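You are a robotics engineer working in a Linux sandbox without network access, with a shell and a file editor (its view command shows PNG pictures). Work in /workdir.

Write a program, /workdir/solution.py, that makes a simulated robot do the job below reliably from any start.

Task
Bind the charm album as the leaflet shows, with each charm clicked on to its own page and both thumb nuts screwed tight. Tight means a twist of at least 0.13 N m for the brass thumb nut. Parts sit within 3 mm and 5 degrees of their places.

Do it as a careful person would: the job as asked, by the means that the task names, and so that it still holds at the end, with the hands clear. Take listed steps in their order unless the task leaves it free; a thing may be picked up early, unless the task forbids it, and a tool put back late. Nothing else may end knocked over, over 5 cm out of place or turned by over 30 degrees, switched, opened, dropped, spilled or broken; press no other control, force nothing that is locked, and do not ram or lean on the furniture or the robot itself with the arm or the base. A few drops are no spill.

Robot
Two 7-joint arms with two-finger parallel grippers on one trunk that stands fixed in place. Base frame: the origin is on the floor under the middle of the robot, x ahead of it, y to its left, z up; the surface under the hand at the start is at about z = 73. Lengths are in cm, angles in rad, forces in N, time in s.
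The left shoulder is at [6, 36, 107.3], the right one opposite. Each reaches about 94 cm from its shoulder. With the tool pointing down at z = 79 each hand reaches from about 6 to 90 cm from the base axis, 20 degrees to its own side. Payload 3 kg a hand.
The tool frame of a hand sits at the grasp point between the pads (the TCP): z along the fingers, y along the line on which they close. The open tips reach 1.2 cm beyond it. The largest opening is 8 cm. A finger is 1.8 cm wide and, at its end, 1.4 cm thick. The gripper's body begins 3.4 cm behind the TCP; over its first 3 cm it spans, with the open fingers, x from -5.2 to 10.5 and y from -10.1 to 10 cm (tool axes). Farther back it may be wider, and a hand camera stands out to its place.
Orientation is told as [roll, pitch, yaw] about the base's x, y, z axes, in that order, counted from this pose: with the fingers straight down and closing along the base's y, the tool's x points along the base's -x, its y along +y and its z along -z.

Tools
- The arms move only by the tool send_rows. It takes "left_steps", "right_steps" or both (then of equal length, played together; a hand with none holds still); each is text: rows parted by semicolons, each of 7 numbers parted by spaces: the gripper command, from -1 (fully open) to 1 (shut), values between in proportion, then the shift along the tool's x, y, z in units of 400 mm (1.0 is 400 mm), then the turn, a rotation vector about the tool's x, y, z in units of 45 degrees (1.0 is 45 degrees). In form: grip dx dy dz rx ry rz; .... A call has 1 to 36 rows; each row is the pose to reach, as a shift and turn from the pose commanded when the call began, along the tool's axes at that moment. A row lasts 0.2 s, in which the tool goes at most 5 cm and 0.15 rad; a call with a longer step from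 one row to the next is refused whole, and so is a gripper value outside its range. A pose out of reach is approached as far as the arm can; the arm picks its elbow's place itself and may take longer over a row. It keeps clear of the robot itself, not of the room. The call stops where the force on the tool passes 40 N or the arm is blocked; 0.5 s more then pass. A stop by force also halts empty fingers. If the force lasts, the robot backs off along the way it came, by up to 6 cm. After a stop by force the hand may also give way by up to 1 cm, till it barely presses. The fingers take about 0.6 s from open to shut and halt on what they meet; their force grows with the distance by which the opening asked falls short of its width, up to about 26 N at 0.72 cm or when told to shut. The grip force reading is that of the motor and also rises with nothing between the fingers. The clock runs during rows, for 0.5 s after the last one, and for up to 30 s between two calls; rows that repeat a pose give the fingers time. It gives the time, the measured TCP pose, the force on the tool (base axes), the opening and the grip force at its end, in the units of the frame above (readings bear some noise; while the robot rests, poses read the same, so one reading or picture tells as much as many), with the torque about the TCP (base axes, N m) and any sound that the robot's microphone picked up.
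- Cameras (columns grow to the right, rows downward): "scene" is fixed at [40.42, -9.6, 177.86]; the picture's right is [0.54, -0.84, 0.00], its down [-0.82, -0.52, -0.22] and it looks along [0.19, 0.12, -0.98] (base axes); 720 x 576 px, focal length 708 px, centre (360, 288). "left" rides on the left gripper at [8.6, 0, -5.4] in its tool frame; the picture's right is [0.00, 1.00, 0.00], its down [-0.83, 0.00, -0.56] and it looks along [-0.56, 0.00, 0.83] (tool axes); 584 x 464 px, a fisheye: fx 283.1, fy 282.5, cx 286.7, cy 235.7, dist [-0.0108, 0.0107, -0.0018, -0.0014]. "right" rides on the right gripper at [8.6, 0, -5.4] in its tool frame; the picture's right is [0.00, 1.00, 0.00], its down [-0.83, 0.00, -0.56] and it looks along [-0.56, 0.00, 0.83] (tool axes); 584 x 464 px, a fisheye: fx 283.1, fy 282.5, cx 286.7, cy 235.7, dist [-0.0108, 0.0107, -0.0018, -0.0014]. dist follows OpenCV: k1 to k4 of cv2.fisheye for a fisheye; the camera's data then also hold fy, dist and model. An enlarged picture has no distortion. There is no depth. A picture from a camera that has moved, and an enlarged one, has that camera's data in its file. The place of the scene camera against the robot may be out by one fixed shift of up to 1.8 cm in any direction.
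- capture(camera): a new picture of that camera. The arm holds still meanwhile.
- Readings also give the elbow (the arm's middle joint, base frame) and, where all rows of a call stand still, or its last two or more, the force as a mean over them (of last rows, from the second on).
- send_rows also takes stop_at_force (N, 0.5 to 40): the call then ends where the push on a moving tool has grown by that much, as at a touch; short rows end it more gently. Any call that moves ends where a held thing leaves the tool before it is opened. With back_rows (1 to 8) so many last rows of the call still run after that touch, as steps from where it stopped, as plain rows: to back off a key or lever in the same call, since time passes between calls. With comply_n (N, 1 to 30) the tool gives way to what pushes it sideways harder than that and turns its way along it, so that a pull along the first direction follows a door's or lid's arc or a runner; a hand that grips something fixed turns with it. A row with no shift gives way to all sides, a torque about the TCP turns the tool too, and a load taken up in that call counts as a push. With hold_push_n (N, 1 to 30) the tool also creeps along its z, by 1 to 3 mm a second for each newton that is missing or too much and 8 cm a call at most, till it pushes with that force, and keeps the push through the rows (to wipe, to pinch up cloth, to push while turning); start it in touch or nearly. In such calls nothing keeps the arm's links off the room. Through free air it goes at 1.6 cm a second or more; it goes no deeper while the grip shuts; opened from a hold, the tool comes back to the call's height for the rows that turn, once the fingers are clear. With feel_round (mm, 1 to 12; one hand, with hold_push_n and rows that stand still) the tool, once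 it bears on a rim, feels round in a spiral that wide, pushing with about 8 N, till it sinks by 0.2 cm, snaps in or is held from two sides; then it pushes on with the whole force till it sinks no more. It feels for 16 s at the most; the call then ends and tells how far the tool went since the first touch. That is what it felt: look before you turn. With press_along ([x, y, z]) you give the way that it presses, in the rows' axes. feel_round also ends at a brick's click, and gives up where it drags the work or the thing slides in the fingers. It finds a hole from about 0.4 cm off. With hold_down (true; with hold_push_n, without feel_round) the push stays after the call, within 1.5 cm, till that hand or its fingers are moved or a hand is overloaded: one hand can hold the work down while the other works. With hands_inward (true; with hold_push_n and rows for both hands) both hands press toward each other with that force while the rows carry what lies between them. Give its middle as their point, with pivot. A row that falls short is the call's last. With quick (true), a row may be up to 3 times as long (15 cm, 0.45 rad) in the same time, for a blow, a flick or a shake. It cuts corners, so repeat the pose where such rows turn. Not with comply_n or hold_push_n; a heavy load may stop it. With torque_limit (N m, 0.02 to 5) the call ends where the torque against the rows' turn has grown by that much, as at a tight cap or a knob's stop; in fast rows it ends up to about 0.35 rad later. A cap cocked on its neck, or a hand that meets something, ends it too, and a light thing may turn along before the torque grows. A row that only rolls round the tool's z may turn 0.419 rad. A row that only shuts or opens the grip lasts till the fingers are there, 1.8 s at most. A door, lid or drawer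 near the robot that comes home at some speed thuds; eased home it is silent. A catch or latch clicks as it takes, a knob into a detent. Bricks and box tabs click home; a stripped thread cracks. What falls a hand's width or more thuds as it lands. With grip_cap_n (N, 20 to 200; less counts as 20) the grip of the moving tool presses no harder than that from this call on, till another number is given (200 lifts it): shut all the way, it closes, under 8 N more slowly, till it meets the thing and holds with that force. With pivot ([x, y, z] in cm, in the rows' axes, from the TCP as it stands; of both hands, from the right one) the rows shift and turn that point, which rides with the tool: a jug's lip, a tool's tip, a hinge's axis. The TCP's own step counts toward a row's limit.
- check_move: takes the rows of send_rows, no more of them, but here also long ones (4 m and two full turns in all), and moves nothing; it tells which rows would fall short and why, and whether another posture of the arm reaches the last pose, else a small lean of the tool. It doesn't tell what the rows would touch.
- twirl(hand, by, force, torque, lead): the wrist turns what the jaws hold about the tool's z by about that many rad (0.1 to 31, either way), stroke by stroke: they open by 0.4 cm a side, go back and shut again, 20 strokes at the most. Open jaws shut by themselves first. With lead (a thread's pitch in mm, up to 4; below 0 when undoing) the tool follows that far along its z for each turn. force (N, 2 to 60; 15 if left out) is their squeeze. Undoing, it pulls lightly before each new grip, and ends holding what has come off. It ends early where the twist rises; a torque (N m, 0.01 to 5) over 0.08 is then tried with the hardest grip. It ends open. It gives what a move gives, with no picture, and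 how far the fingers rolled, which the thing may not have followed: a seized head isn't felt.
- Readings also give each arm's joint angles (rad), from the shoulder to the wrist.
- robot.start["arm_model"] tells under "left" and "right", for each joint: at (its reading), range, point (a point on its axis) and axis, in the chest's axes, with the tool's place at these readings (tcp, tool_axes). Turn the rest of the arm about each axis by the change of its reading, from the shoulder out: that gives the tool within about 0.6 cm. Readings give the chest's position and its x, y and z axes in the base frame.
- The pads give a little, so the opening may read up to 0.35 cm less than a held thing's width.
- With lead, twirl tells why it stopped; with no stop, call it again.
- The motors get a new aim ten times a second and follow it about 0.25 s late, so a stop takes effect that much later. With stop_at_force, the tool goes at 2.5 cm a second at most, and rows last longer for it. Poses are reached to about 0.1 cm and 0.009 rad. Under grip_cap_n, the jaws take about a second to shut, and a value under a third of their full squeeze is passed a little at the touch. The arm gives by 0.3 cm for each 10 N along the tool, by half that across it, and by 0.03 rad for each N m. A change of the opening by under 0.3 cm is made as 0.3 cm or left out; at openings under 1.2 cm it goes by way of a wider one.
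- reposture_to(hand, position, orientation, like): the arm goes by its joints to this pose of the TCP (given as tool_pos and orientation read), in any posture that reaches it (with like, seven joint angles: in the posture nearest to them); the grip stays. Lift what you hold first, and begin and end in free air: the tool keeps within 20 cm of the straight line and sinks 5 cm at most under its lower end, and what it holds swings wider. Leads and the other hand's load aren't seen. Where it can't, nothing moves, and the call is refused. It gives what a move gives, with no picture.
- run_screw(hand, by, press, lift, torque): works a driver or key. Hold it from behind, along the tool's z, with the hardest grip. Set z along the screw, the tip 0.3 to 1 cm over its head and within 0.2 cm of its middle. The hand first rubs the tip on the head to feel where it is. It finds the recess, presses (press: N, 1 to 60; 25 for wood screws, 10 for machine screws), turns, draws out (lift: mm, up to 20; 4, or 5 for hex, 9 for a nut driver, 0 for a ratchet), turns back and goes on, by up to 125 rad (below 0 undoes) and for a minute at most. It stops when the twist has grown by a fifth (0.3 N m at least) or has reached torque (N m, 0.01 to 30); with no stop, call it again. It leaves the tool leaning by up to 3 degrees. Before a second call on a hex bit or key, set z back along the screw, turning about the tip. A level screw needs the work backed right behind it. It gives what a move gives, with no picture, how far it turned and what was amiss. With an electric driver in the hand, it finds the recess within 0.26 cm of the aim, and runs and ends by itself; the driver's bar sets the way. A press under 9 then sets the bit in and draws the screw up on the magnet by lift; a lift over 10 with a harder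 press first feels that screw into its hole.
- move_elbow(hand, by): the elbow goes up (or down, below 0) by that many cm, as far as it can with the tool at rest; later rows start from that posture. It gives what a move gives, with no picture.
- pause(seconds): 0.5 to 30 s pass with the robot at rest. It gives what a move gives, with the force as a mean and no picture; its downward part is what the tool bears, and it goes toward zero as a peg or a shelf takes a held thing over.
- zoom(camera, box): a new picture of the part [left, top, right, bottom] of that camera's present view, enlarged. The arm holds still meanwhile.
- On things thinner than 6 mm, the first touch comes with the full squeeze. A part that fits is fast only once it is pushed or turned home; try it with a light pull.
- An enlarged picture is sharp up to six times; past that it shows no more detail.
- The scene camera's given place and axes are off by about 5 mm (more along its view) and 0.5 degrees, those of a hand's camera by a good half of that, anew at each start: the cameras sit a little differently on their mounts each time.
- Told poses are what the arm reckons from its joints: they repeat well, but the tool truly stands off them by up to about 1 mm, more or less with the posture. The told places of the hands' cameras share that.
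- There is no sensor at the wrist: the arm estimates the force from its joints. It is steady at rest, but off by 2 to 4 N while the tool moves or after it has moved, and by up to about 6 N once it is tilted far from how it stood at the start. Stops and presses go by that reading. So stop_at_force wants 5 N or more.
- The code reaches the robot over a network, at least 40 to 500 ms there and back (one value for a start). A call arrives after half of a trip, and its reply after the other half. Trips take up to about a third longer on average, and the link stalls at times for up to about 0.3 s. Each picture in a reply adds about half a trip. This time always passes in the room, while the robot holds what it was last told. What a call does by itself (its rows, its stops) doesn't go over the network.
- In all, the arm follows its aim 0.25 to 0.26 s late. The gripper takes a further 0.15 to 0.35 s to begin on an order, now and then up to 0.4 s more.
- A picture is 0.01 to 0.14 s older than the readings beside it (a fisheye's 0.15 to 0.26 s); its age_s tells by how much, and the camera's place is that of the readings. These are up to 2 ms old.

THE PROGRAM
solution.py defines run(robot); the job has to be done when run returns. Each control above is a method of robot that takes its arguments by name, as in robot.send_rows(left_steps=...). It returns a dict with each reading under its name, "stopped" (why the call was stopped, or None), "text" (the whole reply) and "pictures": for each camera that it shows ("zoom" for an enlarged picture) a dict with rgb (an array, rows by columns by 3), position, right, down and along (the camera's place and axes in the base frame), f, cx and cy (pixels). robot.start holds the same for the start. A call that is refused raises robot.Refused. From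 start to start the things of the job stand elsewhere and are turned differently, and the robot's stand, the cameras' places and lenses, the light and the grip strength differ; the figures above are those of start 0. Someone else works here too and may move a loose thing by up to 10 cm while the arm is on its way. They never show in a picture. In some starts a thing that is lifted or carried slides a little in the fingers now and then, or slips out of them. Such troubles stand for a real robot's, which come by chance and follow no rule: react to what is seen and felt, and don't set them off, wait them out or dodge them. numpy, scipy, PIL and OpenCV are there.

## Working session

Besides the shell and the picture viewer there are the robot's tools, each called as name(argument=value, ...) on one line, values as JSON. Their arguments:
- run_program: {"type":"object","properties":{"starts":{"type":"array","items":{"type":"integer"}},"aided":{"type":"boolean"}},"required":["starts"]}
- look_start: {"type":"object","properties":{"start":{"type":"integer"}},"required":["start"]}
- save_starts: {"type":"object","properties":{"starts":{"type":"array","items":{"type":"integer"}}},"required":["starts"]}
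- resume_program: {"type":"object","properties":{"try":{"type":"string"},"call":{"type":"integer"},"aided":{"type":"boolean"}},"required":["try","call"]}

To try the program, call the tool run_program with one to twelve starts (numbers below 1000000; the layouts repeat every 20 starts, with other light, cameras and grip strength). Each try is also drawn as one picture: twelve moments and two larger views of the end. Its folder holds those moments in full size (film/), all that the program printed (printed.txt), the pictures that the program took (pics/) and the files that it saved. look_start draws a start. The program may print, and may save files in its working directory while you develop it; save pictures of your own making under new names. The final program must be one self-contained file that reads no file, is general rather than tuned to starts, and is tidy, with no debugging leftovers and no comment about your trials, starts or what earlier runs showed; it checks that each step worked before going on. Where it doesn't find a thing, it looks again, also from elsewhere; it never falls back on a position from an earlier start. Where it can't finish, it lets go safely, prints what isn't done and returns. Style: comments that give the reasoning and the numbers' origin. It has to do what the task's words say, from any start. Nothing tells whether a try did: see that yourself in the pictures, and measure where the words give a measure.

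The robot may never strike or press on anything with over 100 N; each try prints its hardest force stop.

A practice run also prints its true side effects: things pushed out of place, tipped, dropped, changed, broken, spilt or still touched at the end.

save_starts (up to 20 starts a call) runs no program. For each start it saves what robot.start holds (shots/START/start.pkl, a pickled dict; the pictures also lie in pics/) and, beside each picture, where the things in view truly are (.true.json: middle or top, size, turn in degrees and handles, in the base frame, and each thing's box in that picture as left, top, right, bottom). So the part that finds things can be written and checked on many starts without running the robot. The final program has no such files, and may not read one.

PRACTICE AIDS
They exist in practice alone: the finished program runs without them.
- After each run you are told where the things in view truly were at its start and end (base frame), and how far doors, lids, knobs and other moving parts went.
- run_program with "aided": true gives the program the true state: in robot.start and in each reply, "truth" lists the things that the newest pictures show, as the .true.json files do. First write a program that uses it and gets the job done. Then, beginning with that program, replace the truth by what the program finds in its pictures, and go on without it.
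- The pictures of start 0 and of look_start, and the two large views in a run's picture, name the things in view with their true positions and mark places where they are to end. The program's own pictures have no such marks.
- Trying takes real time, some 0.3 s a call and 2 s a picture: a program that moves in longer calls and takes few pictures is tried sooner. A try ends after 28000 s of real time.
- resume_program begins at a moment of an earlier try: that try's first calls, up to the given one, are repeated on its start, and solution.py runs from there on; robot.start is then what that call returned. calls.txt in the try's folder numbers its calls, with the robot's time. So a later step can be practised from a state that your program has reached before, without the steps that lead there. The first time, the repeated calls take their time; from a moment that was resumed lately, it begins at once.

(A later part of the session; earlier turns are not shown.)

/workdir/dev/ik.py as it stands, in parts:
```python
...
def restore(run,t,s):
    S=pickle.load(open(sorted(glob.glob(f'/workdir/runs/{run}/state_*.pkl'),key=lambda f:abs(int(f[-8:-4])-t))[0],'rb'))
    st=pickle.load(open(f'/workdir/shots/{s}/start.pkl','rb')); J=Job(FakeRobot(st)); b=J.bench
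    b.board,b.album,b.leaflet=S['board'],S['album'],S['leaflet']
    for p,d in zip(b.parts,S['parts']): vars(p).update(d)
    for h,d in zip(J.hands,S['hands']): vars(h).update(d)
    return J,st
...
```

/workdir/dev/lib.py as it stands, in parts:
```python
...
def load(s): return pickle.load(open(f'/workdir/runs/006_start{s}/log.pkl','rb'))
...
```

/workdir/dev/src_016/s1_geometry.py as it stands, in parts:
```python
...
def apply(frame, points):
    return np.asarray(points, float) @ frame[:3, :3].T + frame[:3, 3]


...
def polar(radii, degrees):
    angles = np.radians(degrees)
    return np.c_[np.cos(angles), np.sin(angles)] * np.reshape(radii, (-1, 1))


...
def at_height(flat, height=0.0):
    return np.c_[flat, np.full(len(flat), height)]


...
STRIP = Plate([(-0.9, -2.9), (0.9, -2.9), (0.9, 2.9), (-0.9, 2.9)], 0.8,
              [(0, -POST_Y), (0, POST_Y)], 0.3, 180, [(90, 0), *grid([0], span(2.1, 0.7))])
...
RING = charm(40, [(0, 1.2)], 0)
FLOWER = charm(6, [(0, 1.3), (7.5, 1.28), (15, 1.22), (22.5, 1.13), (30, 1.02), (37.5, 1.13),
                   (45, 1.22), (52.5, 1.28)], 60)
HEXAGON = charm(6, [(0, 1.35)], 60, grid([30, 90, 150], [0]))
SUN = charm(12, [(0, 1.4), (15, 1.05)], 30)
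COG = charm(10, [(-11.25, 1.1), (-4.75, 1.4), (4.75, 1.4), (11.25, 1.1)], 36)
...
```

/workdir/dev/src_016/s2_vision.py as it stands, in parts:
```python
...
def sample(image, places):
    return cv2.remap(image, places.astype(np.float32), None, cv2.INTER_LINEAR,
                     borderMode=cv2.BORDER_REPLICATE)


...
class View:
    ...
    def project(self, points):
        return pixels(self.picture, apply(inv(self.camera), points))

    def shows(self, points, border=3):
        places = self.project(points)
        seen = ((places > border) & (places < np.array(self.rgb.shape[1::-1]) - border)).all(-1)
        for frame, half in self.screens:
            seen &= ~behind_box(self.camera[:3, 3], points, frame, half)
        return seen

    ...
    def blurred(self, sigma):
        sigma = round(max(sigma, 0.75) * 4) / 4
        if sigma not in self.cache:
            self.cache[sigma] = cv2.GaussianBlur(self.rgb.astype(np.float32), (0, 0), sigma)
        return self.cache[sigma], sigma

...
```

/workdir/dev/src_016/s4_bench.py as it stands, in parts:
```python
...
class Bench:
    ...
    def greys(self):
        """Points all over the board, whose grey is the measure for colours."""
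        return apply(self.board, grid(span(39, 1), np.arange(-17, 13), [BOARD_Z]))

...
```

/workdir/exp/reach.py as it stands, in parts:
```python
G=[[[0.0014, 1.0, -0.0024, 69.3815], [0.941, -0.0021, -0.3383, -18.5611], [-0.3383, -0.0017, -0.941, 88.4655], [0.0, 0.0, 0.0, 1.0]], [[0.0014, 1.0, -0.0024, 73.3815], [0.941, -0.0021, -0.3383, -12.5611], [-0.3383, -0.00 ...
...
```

```bash
cd /workdir; cat runs/017*/printed.txt
```

```text
pre [-0.02  0.   -0.02 -0.    0.23  0.1 ]
goal [ 69.38 -18.56  88.47] 70.6 None [-0.    0.04 -0.07 -0.04 -0.22 -0.28] [0.04 0.02 0.06] [0.499, 1.145, 0.335, 0.846, -0.023, 0.967, -0.946] [32.79, 18.29, 113.31]
    ['time: 9.9', "left joints allow a turn about the tool's z of: [2.793, -3.142]"] ['stopped', 'text', 'time', "left joints allow a turn about the tool's z of", 'pictures']
   up [0.01 0.02 2.05]
pre [-0.02  0.11  0.01 -0.23 -0.11 -0.07]
goal [ 73.38 -12.56  88.47] 70.5 None [-0.01 -0.18  0.14  0.37  0.18  0.04] [-0.18 -0.06 -0.13] [0.405, 1.138, 0.346, 0.86, -0.017, 0.997, -1.037] [34.29, 20.8, 113.49]
    ['time: 18.0', "left joints allow a turn about the tool's z of: [2.793, -3.316]"] ['stopped', 'text', 'time', "left joints allow a turn about the tool's z of", 'pictures']
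   up [0.01 0.01 2.02]
pre [ 0.08  0.06  0.08 -0.4  -0.11  0.  ]
goal [ 69.65 -14.1   94.25] 68.8 None [-0.04 -0.04  0.01  0.43  0.18  0.14] [-0.04 -0.04 -0.01] [0.499, 0.932, 0.26, 1.045, -0.145, 1.009, -0.883] [31.4, 19.7, 119.79]
    ['time: 26.0', "left joints allow a turn about the tool's z of: [2.967, -3.142]"] ['stopped', 'text', 'time', "left joints allow a turn about the tool's z of", 'pictures']
   up [-0.02  0.01  1.97]
pre [-0.09  0.01  0.06 -0.11 -0.11 -0.17]
goal [ 65.65 -12.1   87.25] 64.1 None [ 0.02 -0.02  0.04  0.09  0.01  0.12] [-0.01  0.01 -0.04] [0.461, 0.841, 0.269, 1.403, -0.168, 0.74, -0.848] [30.89, 21.21, 122.4]
    ['time: 33.7', "left joints allow a turn about the tool's z of: [3.142, -3.316]"] ['stopped', 'text', 'time', "left joints allow a turn about the tool's z of", 'pictures']
   up [-0.04  0.01  2.07]
pre [-0.06 -0.02  0.1   0.11 -0.11  0.09]
goal [66.19 -7.68 79.93] 65.9 None [ 0.05 -0.02 -0.06  0.11 -0.11  0.09] [-0.05 -0.02  0.06] [0.644, 0.958, -0.023, 1.302, 0.024, 0.88, 0.614] [30.61, 17.81, 118.69]
    ['time: 42.4', "left joints allow a turn about the tool's z of: [4.712, -1.745]"] ['stopped', 'text', 'time', "left joints allow a turn about the tool's z of", 'pictures']
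   up [0.04 0.04 1.99]
pre [ 0.08 -0.06 -0.01 -0.29  0.   -0.42]
goal [ 75.14 -12.55  89.  ] 70.2 None [ 0.03 -0.02 -0.03  0.26  0.    0.04] [-0.04 -0.02  0.02] [0.7, 1.093, -0.11, 0.909, -0.129, 0.862, 0.714] [30.91, 16.22, 114.61]
    ['time: 49.9', "left joints allow a turn about the tool's z of: [4.538, -1.571]"] ['stopped', 'text', 'time', "left joints allow a turn about the tool's z of", 'pictures']
   up [0.04 0.02 2.  ]
pre [-0.04 -0.02 -0.04 -0.    0.11  0.1 ]
goal [77.14 -6.55 92.  ] 68.4 None [-0.    0.03 -0.01 -0.11 -0.05  0.15] [-0.    0.03  0.01] [0.646, 0.948, -0.131, 1.1, -0.101, 0.806, 0.625] [31.0, 18.5, 119.11]
    ['time: 57.7', "left joints allow a turn about the tool's z of: [4.538, -1.571]"] ['stopped', 'text', 'time', "left joints allow a turn about the tool's z of", 'pictures']
   up [0.   0.03 2.  ]
pre [-0.01 -0.04 -0.04  0.11  0.    0.23]
goal [ 61.58 -11.96  77.3 ] 60.9 None [-0.01  0.    0.04 -0.1   0.   -0.27] [ 0.02  0.   -0.04] [0.906, 0.915, -0.204, 1.583, -0.218, 0.419, 0.993] [25.8, 13.5, 120.21]
    ['time: 65.5', "left joints allow a turn about the tool's z of: [5.061, -1.745]"] ['stopped', 'text', 'time', "left joints allow a turn about the tool's z of", 'pictures']
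   up [0.   0.05 1.98]
```

```bash
cd /workdir/dev; cat > t1.py <<'EOF'
from ik import *
SHN={'gold ring':RING,'purple flower':FLOWER,'white hexagon':HEXAGON,'teal sun':SUN,'red cog':COG,'spine strip':STRIP}
for s in (102,104,100,113):
    J,st=restore(f'016_start{s}',0,s%20); G=J.bench.greys()
    for f in sorted(glob.glob(f'/workdir/runs/016_start{s}/d*.pkl')):
        n=int(f[-7:-4]); a=pickle.load(open(f,'rb'))['args']
        if a[0] not in('inspected','held','sight') or a[1] not in SHN: continue
        if a[1] not in('gold ring','white hexagon','red cog') and not(a[1]=='spine strip' and n<30): continue
        d=dbg(f'016_start{s}',n); sh=SHN[a[1]]; fr=d['frame']
        if fr is None or a[2]<.5: continue
        for v in d['V']:
            e=apply(inv(fr),v.camera[:3,3]); P=apply(fr,at_height(polar(.7,np.arange(0,360,20)),np.sign(e[2])*.4))
            rgb=np.median(sample(v.blurred(1)[0],v.project(P)[None])[0],0)+1
            g=G[v.shows(G)]; grey=np.median(sample(v.blurred(1)[0],v.project(g)[None]),(0,1)) if len(g)>20 else np.full(3,np.nan)
            def hs(c): r,g_,b=np.log(c); x,y=r-g_,(r+g_)/2-b; return np.array([np.degrees(np.arctan2(y,x)),np.hypot(x,y)])
            print(s,n,a[0],a[1],'elev',round(np.degrees(np.arcsin(abs(e[2])/norm(e)))),rgb.round(),grey.round(),'raw',hs(rgb).round(2),'vs grey',hs(rgb/grey).round(2),'grey',hs(grey).round(2))
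EOF
python3 t1.py
```

```text
102 4 sight spine strip elev 51 [131.  98.  66.] [96. 96. 82.] raw [61.41  0.61] vs grey [52.83  0.48] grey [88.53  0.16]
102 5 held spine strip elev 40 [63. 47. 32.] [62. 58. 48.] raw [61.04  0.61] vs grey [54.18  0.38] grey [71.94  0.24]
102 7 held spine strip elev 40 [65. 49. 34.] [87. 64. 45.] raw [61.79  0.58] vs grey [174.3    0.03] grey [59.33  0.59]
102 8 held spine strip elev 40 [63. 47. 28.] [70. 61. 34.] raw [67.19  0.74] vs grey [11.82  0.15] grey [78.29  0.66]
102 17 inspected gold ring elev 1 [120. 107.  76.] [nan nan nan] raw [73.47  0.41] vs grey [nan nan] grey [nan nan]
102 17 inspected gold ring elev 20 [58. 44. 31.] [nan nan nan] raw [62.49  0.57] vs grey [nan nan] grey [nan nan]
102 18 sight gold ring elev 58 [94. 72. 27.] [102. 108. 112.] raw [76.33  1.13] vs grey [74.43  1.21] grey [-131.52    0.09]
102 19 held gold ring elev 74 [108.  82.  33.] [108. 109. 107.] raw [75.19  1.1 ] vs grey [74.72  1.09] grey [135.7    0.01]
102 20 inspected gold ring elev 71 [129.  99.  42.] [ 93.  98. 101.] raw [75.27  1.02] vs grey [73.22  1.09] grey [-134.      0.08]
102 20 inspected gold ring elev 69 [159. 125.  54.] [83. 87. 87.] raw [76.04  1.  ] vs grey [73.74  1.03] grey [-152.94    0.06]
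102 21 sight gold ring elev 48 [190. 150.  71.] [101. 104.  95.] raw [74.49  0.89] vs grey [71.09  0.83] grey [112.75   0.08]
102 22 held gold ring elev 36 [97. 72. 31.] [95. 89. 95.] raw [73.63  1.04] vs grey [77.37  1.05] grey [-25.63   0.07]
102 24 held gold ring elev 36 [105.  78.  34.] [84. 84. 92.] raw [73.01  1.02] vs grey [74.36  1.09] grey [-88.77   0.08]
102 25 held gold ring elev 36 [115.  84.  37.] [63. 63. 64.] raw [72.21  1.03] vs grey [72.45  1.04] grey [-46.45   0.01]
102 27 sight spine strip elev 48 [144. 112.  77.] [109. 114. 121.] raw [62.92  0.56] vs grey [62.9   0.64] grey [-117.2     0.09]
102 28 held spine strip elev 35 [90. 68. 47.] [92. 95. 66.] raw [60.74  0.58] vs grey [27.19  0.35] grey [95.12  0.34]
102 60 sight white hexagon elev 49 [158. 152. 149.] [84. 89. 96.] raw [45.42  0.05] vs grey [57.22  0.17] grey [-117.44    0.12]
102 61 held white hexagon elev 36 [96. 91. 88.] [nan nan nan] raw [46.5   0.08] vs grey [nan nan] grey [nan nan]
102 63 held white hexagon elev 36 [90. 86. 83.] [86. 95. 69.] raw [50.03  0.07] vs grey [-54.3    0.26] grey [111.14   0.29]
102 64 held white hexagon elev 36 [95. 89. 87.] [74. 82. 64.] raw [41.76  0.08] vs grey [-38.08   0.22] grey [120.12   0.22]
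102 103 sight red cog elev 41 [103.  31.  26.] [nan nan nan] raw [32.68  1.43] vs grey [nan nan] grey [nan nan]
102 104 held red cog elev 26 [57. 19. 17.] [nan nan nan] raw [31.01  1.25] vs grey [nan nan] grey [nan nan]
102 106 held red cog elev 26 [71. 27. 25.] [45. 40. 39.] raw [31.18  1.12] vs grey [31.02  0.95] grey [32.07  0.17]
102 107 held red cog elev 26 [81. 32. 30.] [48. 33. 33.] raw [29.86  1.08] vs grey [31.79  0.65] grey [26.92  0.43]
104 1 inspected red cog elev 38 [114.  33.  26.] [97. 97. 96.] raw [35.04  1.52] vs grey [34.79  1.52] grey [128.42   0.01]
104 1 inspected red cog elev 23 [141.  44.  35.] [116. 114. 113.] raw [34.55  1.42] vs grey [34.31  1.4 ] grey [48.38  0.02]
104 3 inspected gold ring elev 69 [131.  94.  38.] [96. 95. 90.] raw [73.15  1.12] vs grey [72.97  1.06] grey [76.02  0.07]
104 3 inspected gold ring elev 60 [205. 159.  69.] [97. 98. 95.] raw [75.06  1.  ] vs grey [73.88  0.98] grey [128.51   0.03]
104 9 inspected spine strip elev 70 [149. 113.  75.] [87. 90. 75.] raw [63.26  0.62] vs grey [51.4   0.49] grey [98.66  0.17]
104 9 inspected spine strip elev 60 [159. 120.  80.] [111. 112. 107.] raw [62.43  0.62] vs grey [59.13  0.59] grey [108.67   0.05]
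104 10 sight spine strip elev 49 [110.  81.  52.] [89. 86. 78.] raw [62.63  0.66] vs grey [59.95  0.55] grey [75.14  0.12]
104 11 held spine strip elev 37 [79. 57. 36.] [100. 101.  99.] raw [62.78  0.7 ] vs grey [61.37  0.69] grey [129.36   0.02]
104 13 held spine strip elev 37 [85. 63. 41.] [110. 110. 104.] raw [62.37  0.66] vs grey [59.84  0.61] grey [89.7   0.06]
104 14 held spine strip elev 37 [77. 56. 35.] [86. 81. 50.] raw [63.18  0.7 ] vs grey [23.27  0.28] grey [83.64  0.52]
104 22 sight gold ring elev 50 [198. 151.  65.] [97. 99. 86.] raw [74.43  1.02] vs grey [70.84  0.89] grey [98.6   0.14]
104 23 held gold ring elev 38 [128.  93.  39.] [98. 88. 64.] raw [72.68  1.07] vs grey [73.    0.68] grey [72.12  0.39]
104 25 held gold ring elev 38 [135.  99.  41.] [65. 78. 69.] raw [73.35  1.07] vs grey [63.48  1.11] grey [169.93   0.19]
104 26 held gold ring elev 38 [155. 114.  49.] [66. 72. 58.] raw [73.04  1.05] vs grey [65.18  0.92] grey [115.16   0.19]
104 28 sight spine strip elev 50 [119.  89.  57.] [102. 101.  94.] raw [63.01  0.65] vs grey [60.31  0.58] grey [83.13  0.08]
104 29 held spine strip elev 36 [91. 67. 43.] [120. 122. 122.] raw [62.65  0.67] vs grey [61.97  0.68] grey [-153.39    0.01]
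104 58 sight white hexagon elev 41 [178. 172. 164.] [81. 85. 85.] raw [65.97  0.07] vs grey [51.15  0.12] grey [-148.03    0.06]
104 59 held white hexagon elev 28 [103. 100.  95.] [97. 94. 90.] raw [61.46  0.08] vs grey [61.93  0.01] grey [61.42  0.07]
104 61 held white hexagon elev 28 [85. 81. 76.] [67. 70. 47.] raw [62.28  0.1 ] vs grey [-72.69   0.3 ] grey [96.69  0.38]
104 62 held white hexagon elev 29 [84. 80. 75.] [78. 82. 67.] raw [61.26  0.1 ] vs grey [-41.38   0.14] grey [107.94   0.19]
104 94 sight red cog elev 71 [104.  32.  25.] [114. 114. 114.] raw [35.22  1.44] vs grey [35.02  1.44] grey [141.36   0.01]
104 95 held red cog elev 54 [71. 28. 24.] [65. 27. 23.] raw [34.06  1.11] vs grey [33.24  0.06] grey [34.1   1.06]
104 96 sight red cog elev 50 [148.  51.  44.] [103.  94.  93.] raw [32.96  1.27] vs grey [33.03  1.15] grey [32.32  0.12]
104 97 held red cog elev 37 [97. 35. 30.] [95. 86. 86.] raw [33.31  1.23] vs grey [33.84  1.12] grey [27.85  0.11]
104 99 held red cog elev 37 [82. 30. 26.] [71. 55. 47.] raw [31.75  1.2 ] vs grey [23.96  0.84] grey [48.98  0.38]
104 100 held red cog elev 37 [121.  46.  39.] [92. 46. 40.] raw [33.22  1.16] vs grey [28.84  0.31] grey [34.81  0.85]
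100 2 sight spine strip elev 51 [142. 114.  83.] [104.  87.  83.] raw [62.71  0.48] vs grey [82.42  0.29] grey [37.27  0.23]
100 3 held spine strip elev 39 [95. 76. 55.] [97. 86. 95.] raw [62.56  0.48] vs grey [77.26  0.47] grey [-16.79   0.12]
100 5 held spine strip elev 39 [96. 77. 56.] [114. 123. 128.] raw [62.61  0.48] vs grey [59.83  0.59] grey [-132.16    0.11]
100 6 held spine strip elev 39 [92. 75. 55.] [89. 83. 65.] raw [63.23  0.46] vs grey [43.3  0.2] grey [76.9   0.28]
100 14 sight gold ring elev 51 [168. 136.  65.] [86. 94. 93.] raw [76.    0.87] vs grey [71.35  0.92] grey [-162.64    0.09]
100 15 held gold ring elev 39 [146. 118.  57.] [102. 105.  80.] raw [75.47  0.85] vs grey [67.07  0.62] grey [96.04  0.26]
100 17 held gold ring elev 39 [159. 129.  64.] [ 77.  97. 107.] raw [75.4   0.83] vs grey [66.75  1.1 ] grey [-137.08    0.31]
100 18 held gold ring elev 39 [151. 123.  60.] [61. 80. 60.] raw [75.95  0.85] vs grey [53.78  0.82] grey [149.94   0.32]
100 23 inspected spine strip elev 70 [145. 117.  85.] [85. 91. 95.] raw [62.94  0.48] vs grey [60.34  0.57] grey [-132.58    0.1 ]
100 23 inspected spine strip elev 60 [157. 127.  92.] [106. 114. 116.] raw [63.12  0.48] vs grey [59.01  0.56] grey [-142.5     0.09]
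100 24 sight spine strip elev 48 [148. 118.  86.] [86. 92. 93.] raw [62.22  0.49] vs grey [57.94  0.56] grey [-150.65    0.08]
100 25 held spine strip elev 37 [114.  90.  66.] [101. 101.  97.] raw [60.55  0.49] vs grey [57.59  0.46] grey [93.85  0.04]
100 27 held spine strip elev 37 [120.  94.  69.] [ 93.  94. 101.] raw [61.01  0.5 ] vs grey [64.58  0.57] grey [-92.58   0.08]
100 28 held spine strip elev 37 [112.  88.  64.] [87. 82. 82.] raw [60.84  0.5 ] vs grey [66.64  0.44] grey [22.96  0.07]
100 54 sight white hexagon elev 49 [175. 173. 174.] [ 89.  94. 103.] raw [6.6  0.01] vs grey [58.31  0.15] grey [-116.81    0.14]
100 55 held white hexagon elev 38 [95. 94. 94.] [ 87.  93. 100.] raw [2.88 0.02] vs grey [55.3   0.13] grey [-118.5     0.12]
100 57 held white hexagon elev 38 [96. 96. 97.] [66. 75. 54.] raw [-56.14   0.01] vs grey [-62.07   0.31] grey [117.69   0.29]
100 58 held white hexagon elev 38 [112. 112. 113.] [75. 92. 59.] raw [-54.25   0.01] vs grey [-59.99   0.41] grey [119.88   0.4 ]
100 101 sight red cog elev 51 [135.  46.  42.] [100.  96. 107.] raw [29.86  1.24] vs grey [34.39  1.25] grey [-65.05   0.1 ]
100 102 held red cog elev 38 [74. 25. 24.] [78. 75. 85.] raw [29.29  1.23] vs grey [34.58  1.24] grey [-66.67   0.12]
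100 104 held red cog elev 38 [72. 24. 22.] [58. 31. 33.] raw [30.44  1.26] vs grey [39.26  0.61] grey [22.43  0.67]
100 105 held red cog elev 38 [121.  44.  41.] [88. 48. 49.] raw [28.96  1.16] vs grey [33.65  0.5 ] grey [25.47  0.67]
113 1 inspected spine strip elev 90 [185. 144.  99.] [87. 88. 86.] raw [63.16  0.56] vs grey [60.69  0.55] grey [136.11   0.02]
113 1 inspected spine strip elev 61 [191. 149. 103.] [139. 141. 138.] raw [63.3   0.55] vs grey [61.5   0.55] grey [130.4    0.02]
113 2 inspected white hexagon elev 20 [111. 109. 110.] [84. 88. 97.] raw [1.44 0.02] vs grey [60.15  0.13] grey [-112.69    0.13]
113 2 inspected white hexagon elev 1 [194. 192. 194.] [123. 132. 142.] raw [-23.94   0.01] vs grey [53.07  0.13] grey [-121.76    0.13]
113 3 inspected spine strip elev 41 [145. 113.  81.] [117. 123. 133.] raw [61.78  0.52] vs grey [61.62  0.63] grey [-119.09    0.11]
113 3 inspected spine strip elev 43 [109.  85.  59.] [110. 116. 127.] raw [61.85  0.55] vs grey [62.48  0.67] grey [-114.77    0.13]
113 4 sight spine strip elev 41 [193. 150. 102.] [160. 160. 162.] raw [63.45  0.57] vs grey [63.8   0.59] grey [-104.29    0.02]
113 5 held spine strip elev 27 [138. 105.  72.] [183. 182. 172.] raw [61.68  0.59] vs grey [58.92  0.53] grey [85.97  0.06]
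113 7 held spine strip elev 27 [153. 116.  80.] [172. 171. 171.] raw [61.22  0.58] vs grey [61.71  0.58] grey [25.36  0.01]
113 8 held spine strip elev 27 [148. 112.  77.] [188. 180. 124.] raw [61.16  0.58] vs grey [25.65  0.26] grey [83.79  0.39]
113 16 sight gold ring elev 50 [255. 217. 101.] [114. 107.  88.] raw [79.23  0.86] vs grey [80.96  0.63] grey [74.67  0.24]
113 17 held gold ring elev 38 [185. 138.  62.] [171. 141.  83.] raw [72.58  0.98] vs grey [72.23  0.33] grey [72.76  0.65]
113 19 held gold ring elev 38 [188. 139.  63.] [112. 126. 109.] raw [72.52  0.99] vs grey [64.26  0.95] grey [143.81   0.14]
113 20 held gold ring elev 38 [195. 146.  66.] [100. 126.  66.] raw [72.9   0.98] vs grey [37.54  0.66] grey [113.28   0.59]
113 22 sight spine strip elev 50 [158. 126.  90.] [ 91.  95. 100.] raw [62.96  0.5 ] vs grey [62.18  0.58] grey [-122.32    0.09]
113 23 held spine strip elev 38 [109.  85.  62.] [ 94.  97. 101.] raw [60.61  0.51] vs grey [61.15  0.56] grey [-114.1     0.06]
113 25 held spine strip elev 38 [129.  99.  73.] [92. 94. 98.] raw [59.89  0.51] vs grey [61.23  0.56] grey [-105.55    0.05]
113 26 held spine strip elev 38 [124.  95.  70.] [93. 84. 81.] raw [59.63  0.52] vs grey [65.04  0.4 ] grey [42.55  0.13]
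```

```bash
cd /workdir && ls && wc -l src/*.py && cat mk.sh && cat exp/dbg.py
```

```text
base.py
dev
exp
mk.sh
mont.py
pics
runs
shots
show.py
solution.py
src
start0
v
  222 src/s1_geometry.py
  275 src/s2_vision.py
  201 src/s3_hands.py
  201 src/s4_bench.py
  242 src/s5_plan.py
  182 src/s6_survey.py
  255 src/s7_arms.py
  378 src/s8_job.py
 1956 total
#!/bin/sh
# usage: mk.sh [extra files]  -> solution.py
cat src/s[0-9]_*.py "$@" > solution.py && python3 -c "import ast;ast.parse(open('solution.py').read())"

import pickle
np.set_printoptions(precision=2,suppress=True,linewidth=170)
_N=[0]; _T=[0.0]; LIMIT=1150; TRIES=5
_note=Hand.note
def _noted(self,reply):
    _T[0]=reply['time']
    if _T[0]>LIMIT: raise SystemExit('dev time limit')
    return _note(self,reply)
Hand.note=_noted
def change(a,b): return untwist(inv(a)@b)*(1,1,1,57.3,57.3,57.3)
def debug(*a,view=None,shape=None,frame=None,job=None,**extra):
    tag='    '
    if job is not None:
        b=job.bench
        pickle.dump(dict(board=b.board,album=b.album,leaflet=b.leaflet,parts=[{k:v for k,v in vars(p).items() if k not in('shape','page')} for p in b.parts],hands=[dict(mount=h.mount,opening=h.opening,beyond=h.beyond) for h in job.hands]),open('state_%04d.pkl'%_T[0],'wb'))
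    if view is not None:
        ims=[]; vs=view if isinstance(view,list) else [view]
        for v in vs:
            im=v.rgb[...,::-1].copy()
            if shape is not None and frame is not None:
                P,_=visible_edges(shape,frame,v)
                for u in v.project(apply(frame,P)): cv2.circle(im,tuple(int(x) for x in u*16),20,(255,0,255),-1,cv2.LINE_AA,4)
            ims.append(im)
        _N[0]+=1; tag='d%03d'%_N[0]
        hh=max(i.shape[0] for i in ims)
        cv2.imwrite(tag+'_'+a[0]+'.jpg',np.hstack([np.pad(i,((0,hh-i.shape[0]),(0,0),(0,0))) for i in ims]))
        pickle.dump(dict(views=[(dict(v.picture,rgb=None,png=cv2.imencode('.jpg',v.rgb,[1,97])[1]),v.camera,v.screens) for v in vs],frame=frame,args=a,**extra),open(tag+'.pkl','wb'))
    print('%4d'%_T[0],tag,*[round(float(x),2) if isinstance(x,(float,np.floating)) else np.array(x) if isinstance(x,(tuple,list)) else x for x in a])

_look=Arms.look; _L=[0]
def _looked(self,hand,points,margin):
    v=_look(self,hand,points,margin); _L[0]+=1
    if _L[0]<=SETTLE:
        t0=hand.tool; hand.note(hand.ask('pause',seconds=1.0)); t1=hand.tool; hand.tool=t0; w=_look(self,hand,points,margin); hand.tool=t1
        g=[cv2.cvtColor(x.rgb,cv2.COLOR_RGB2GRAY).astype(np.float32) for x in (v,w)]
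        sh=np.array(cv2.phaseCorrelate(*g)[0])/v.scale(np.mean(points,0))
        print('     settle image',sh.round(3),'reading',(t1-t0)[:3,3].round(3),change(t0,t1)[3:])
    return v
Arms.look=_looked; SETTLE=8
```

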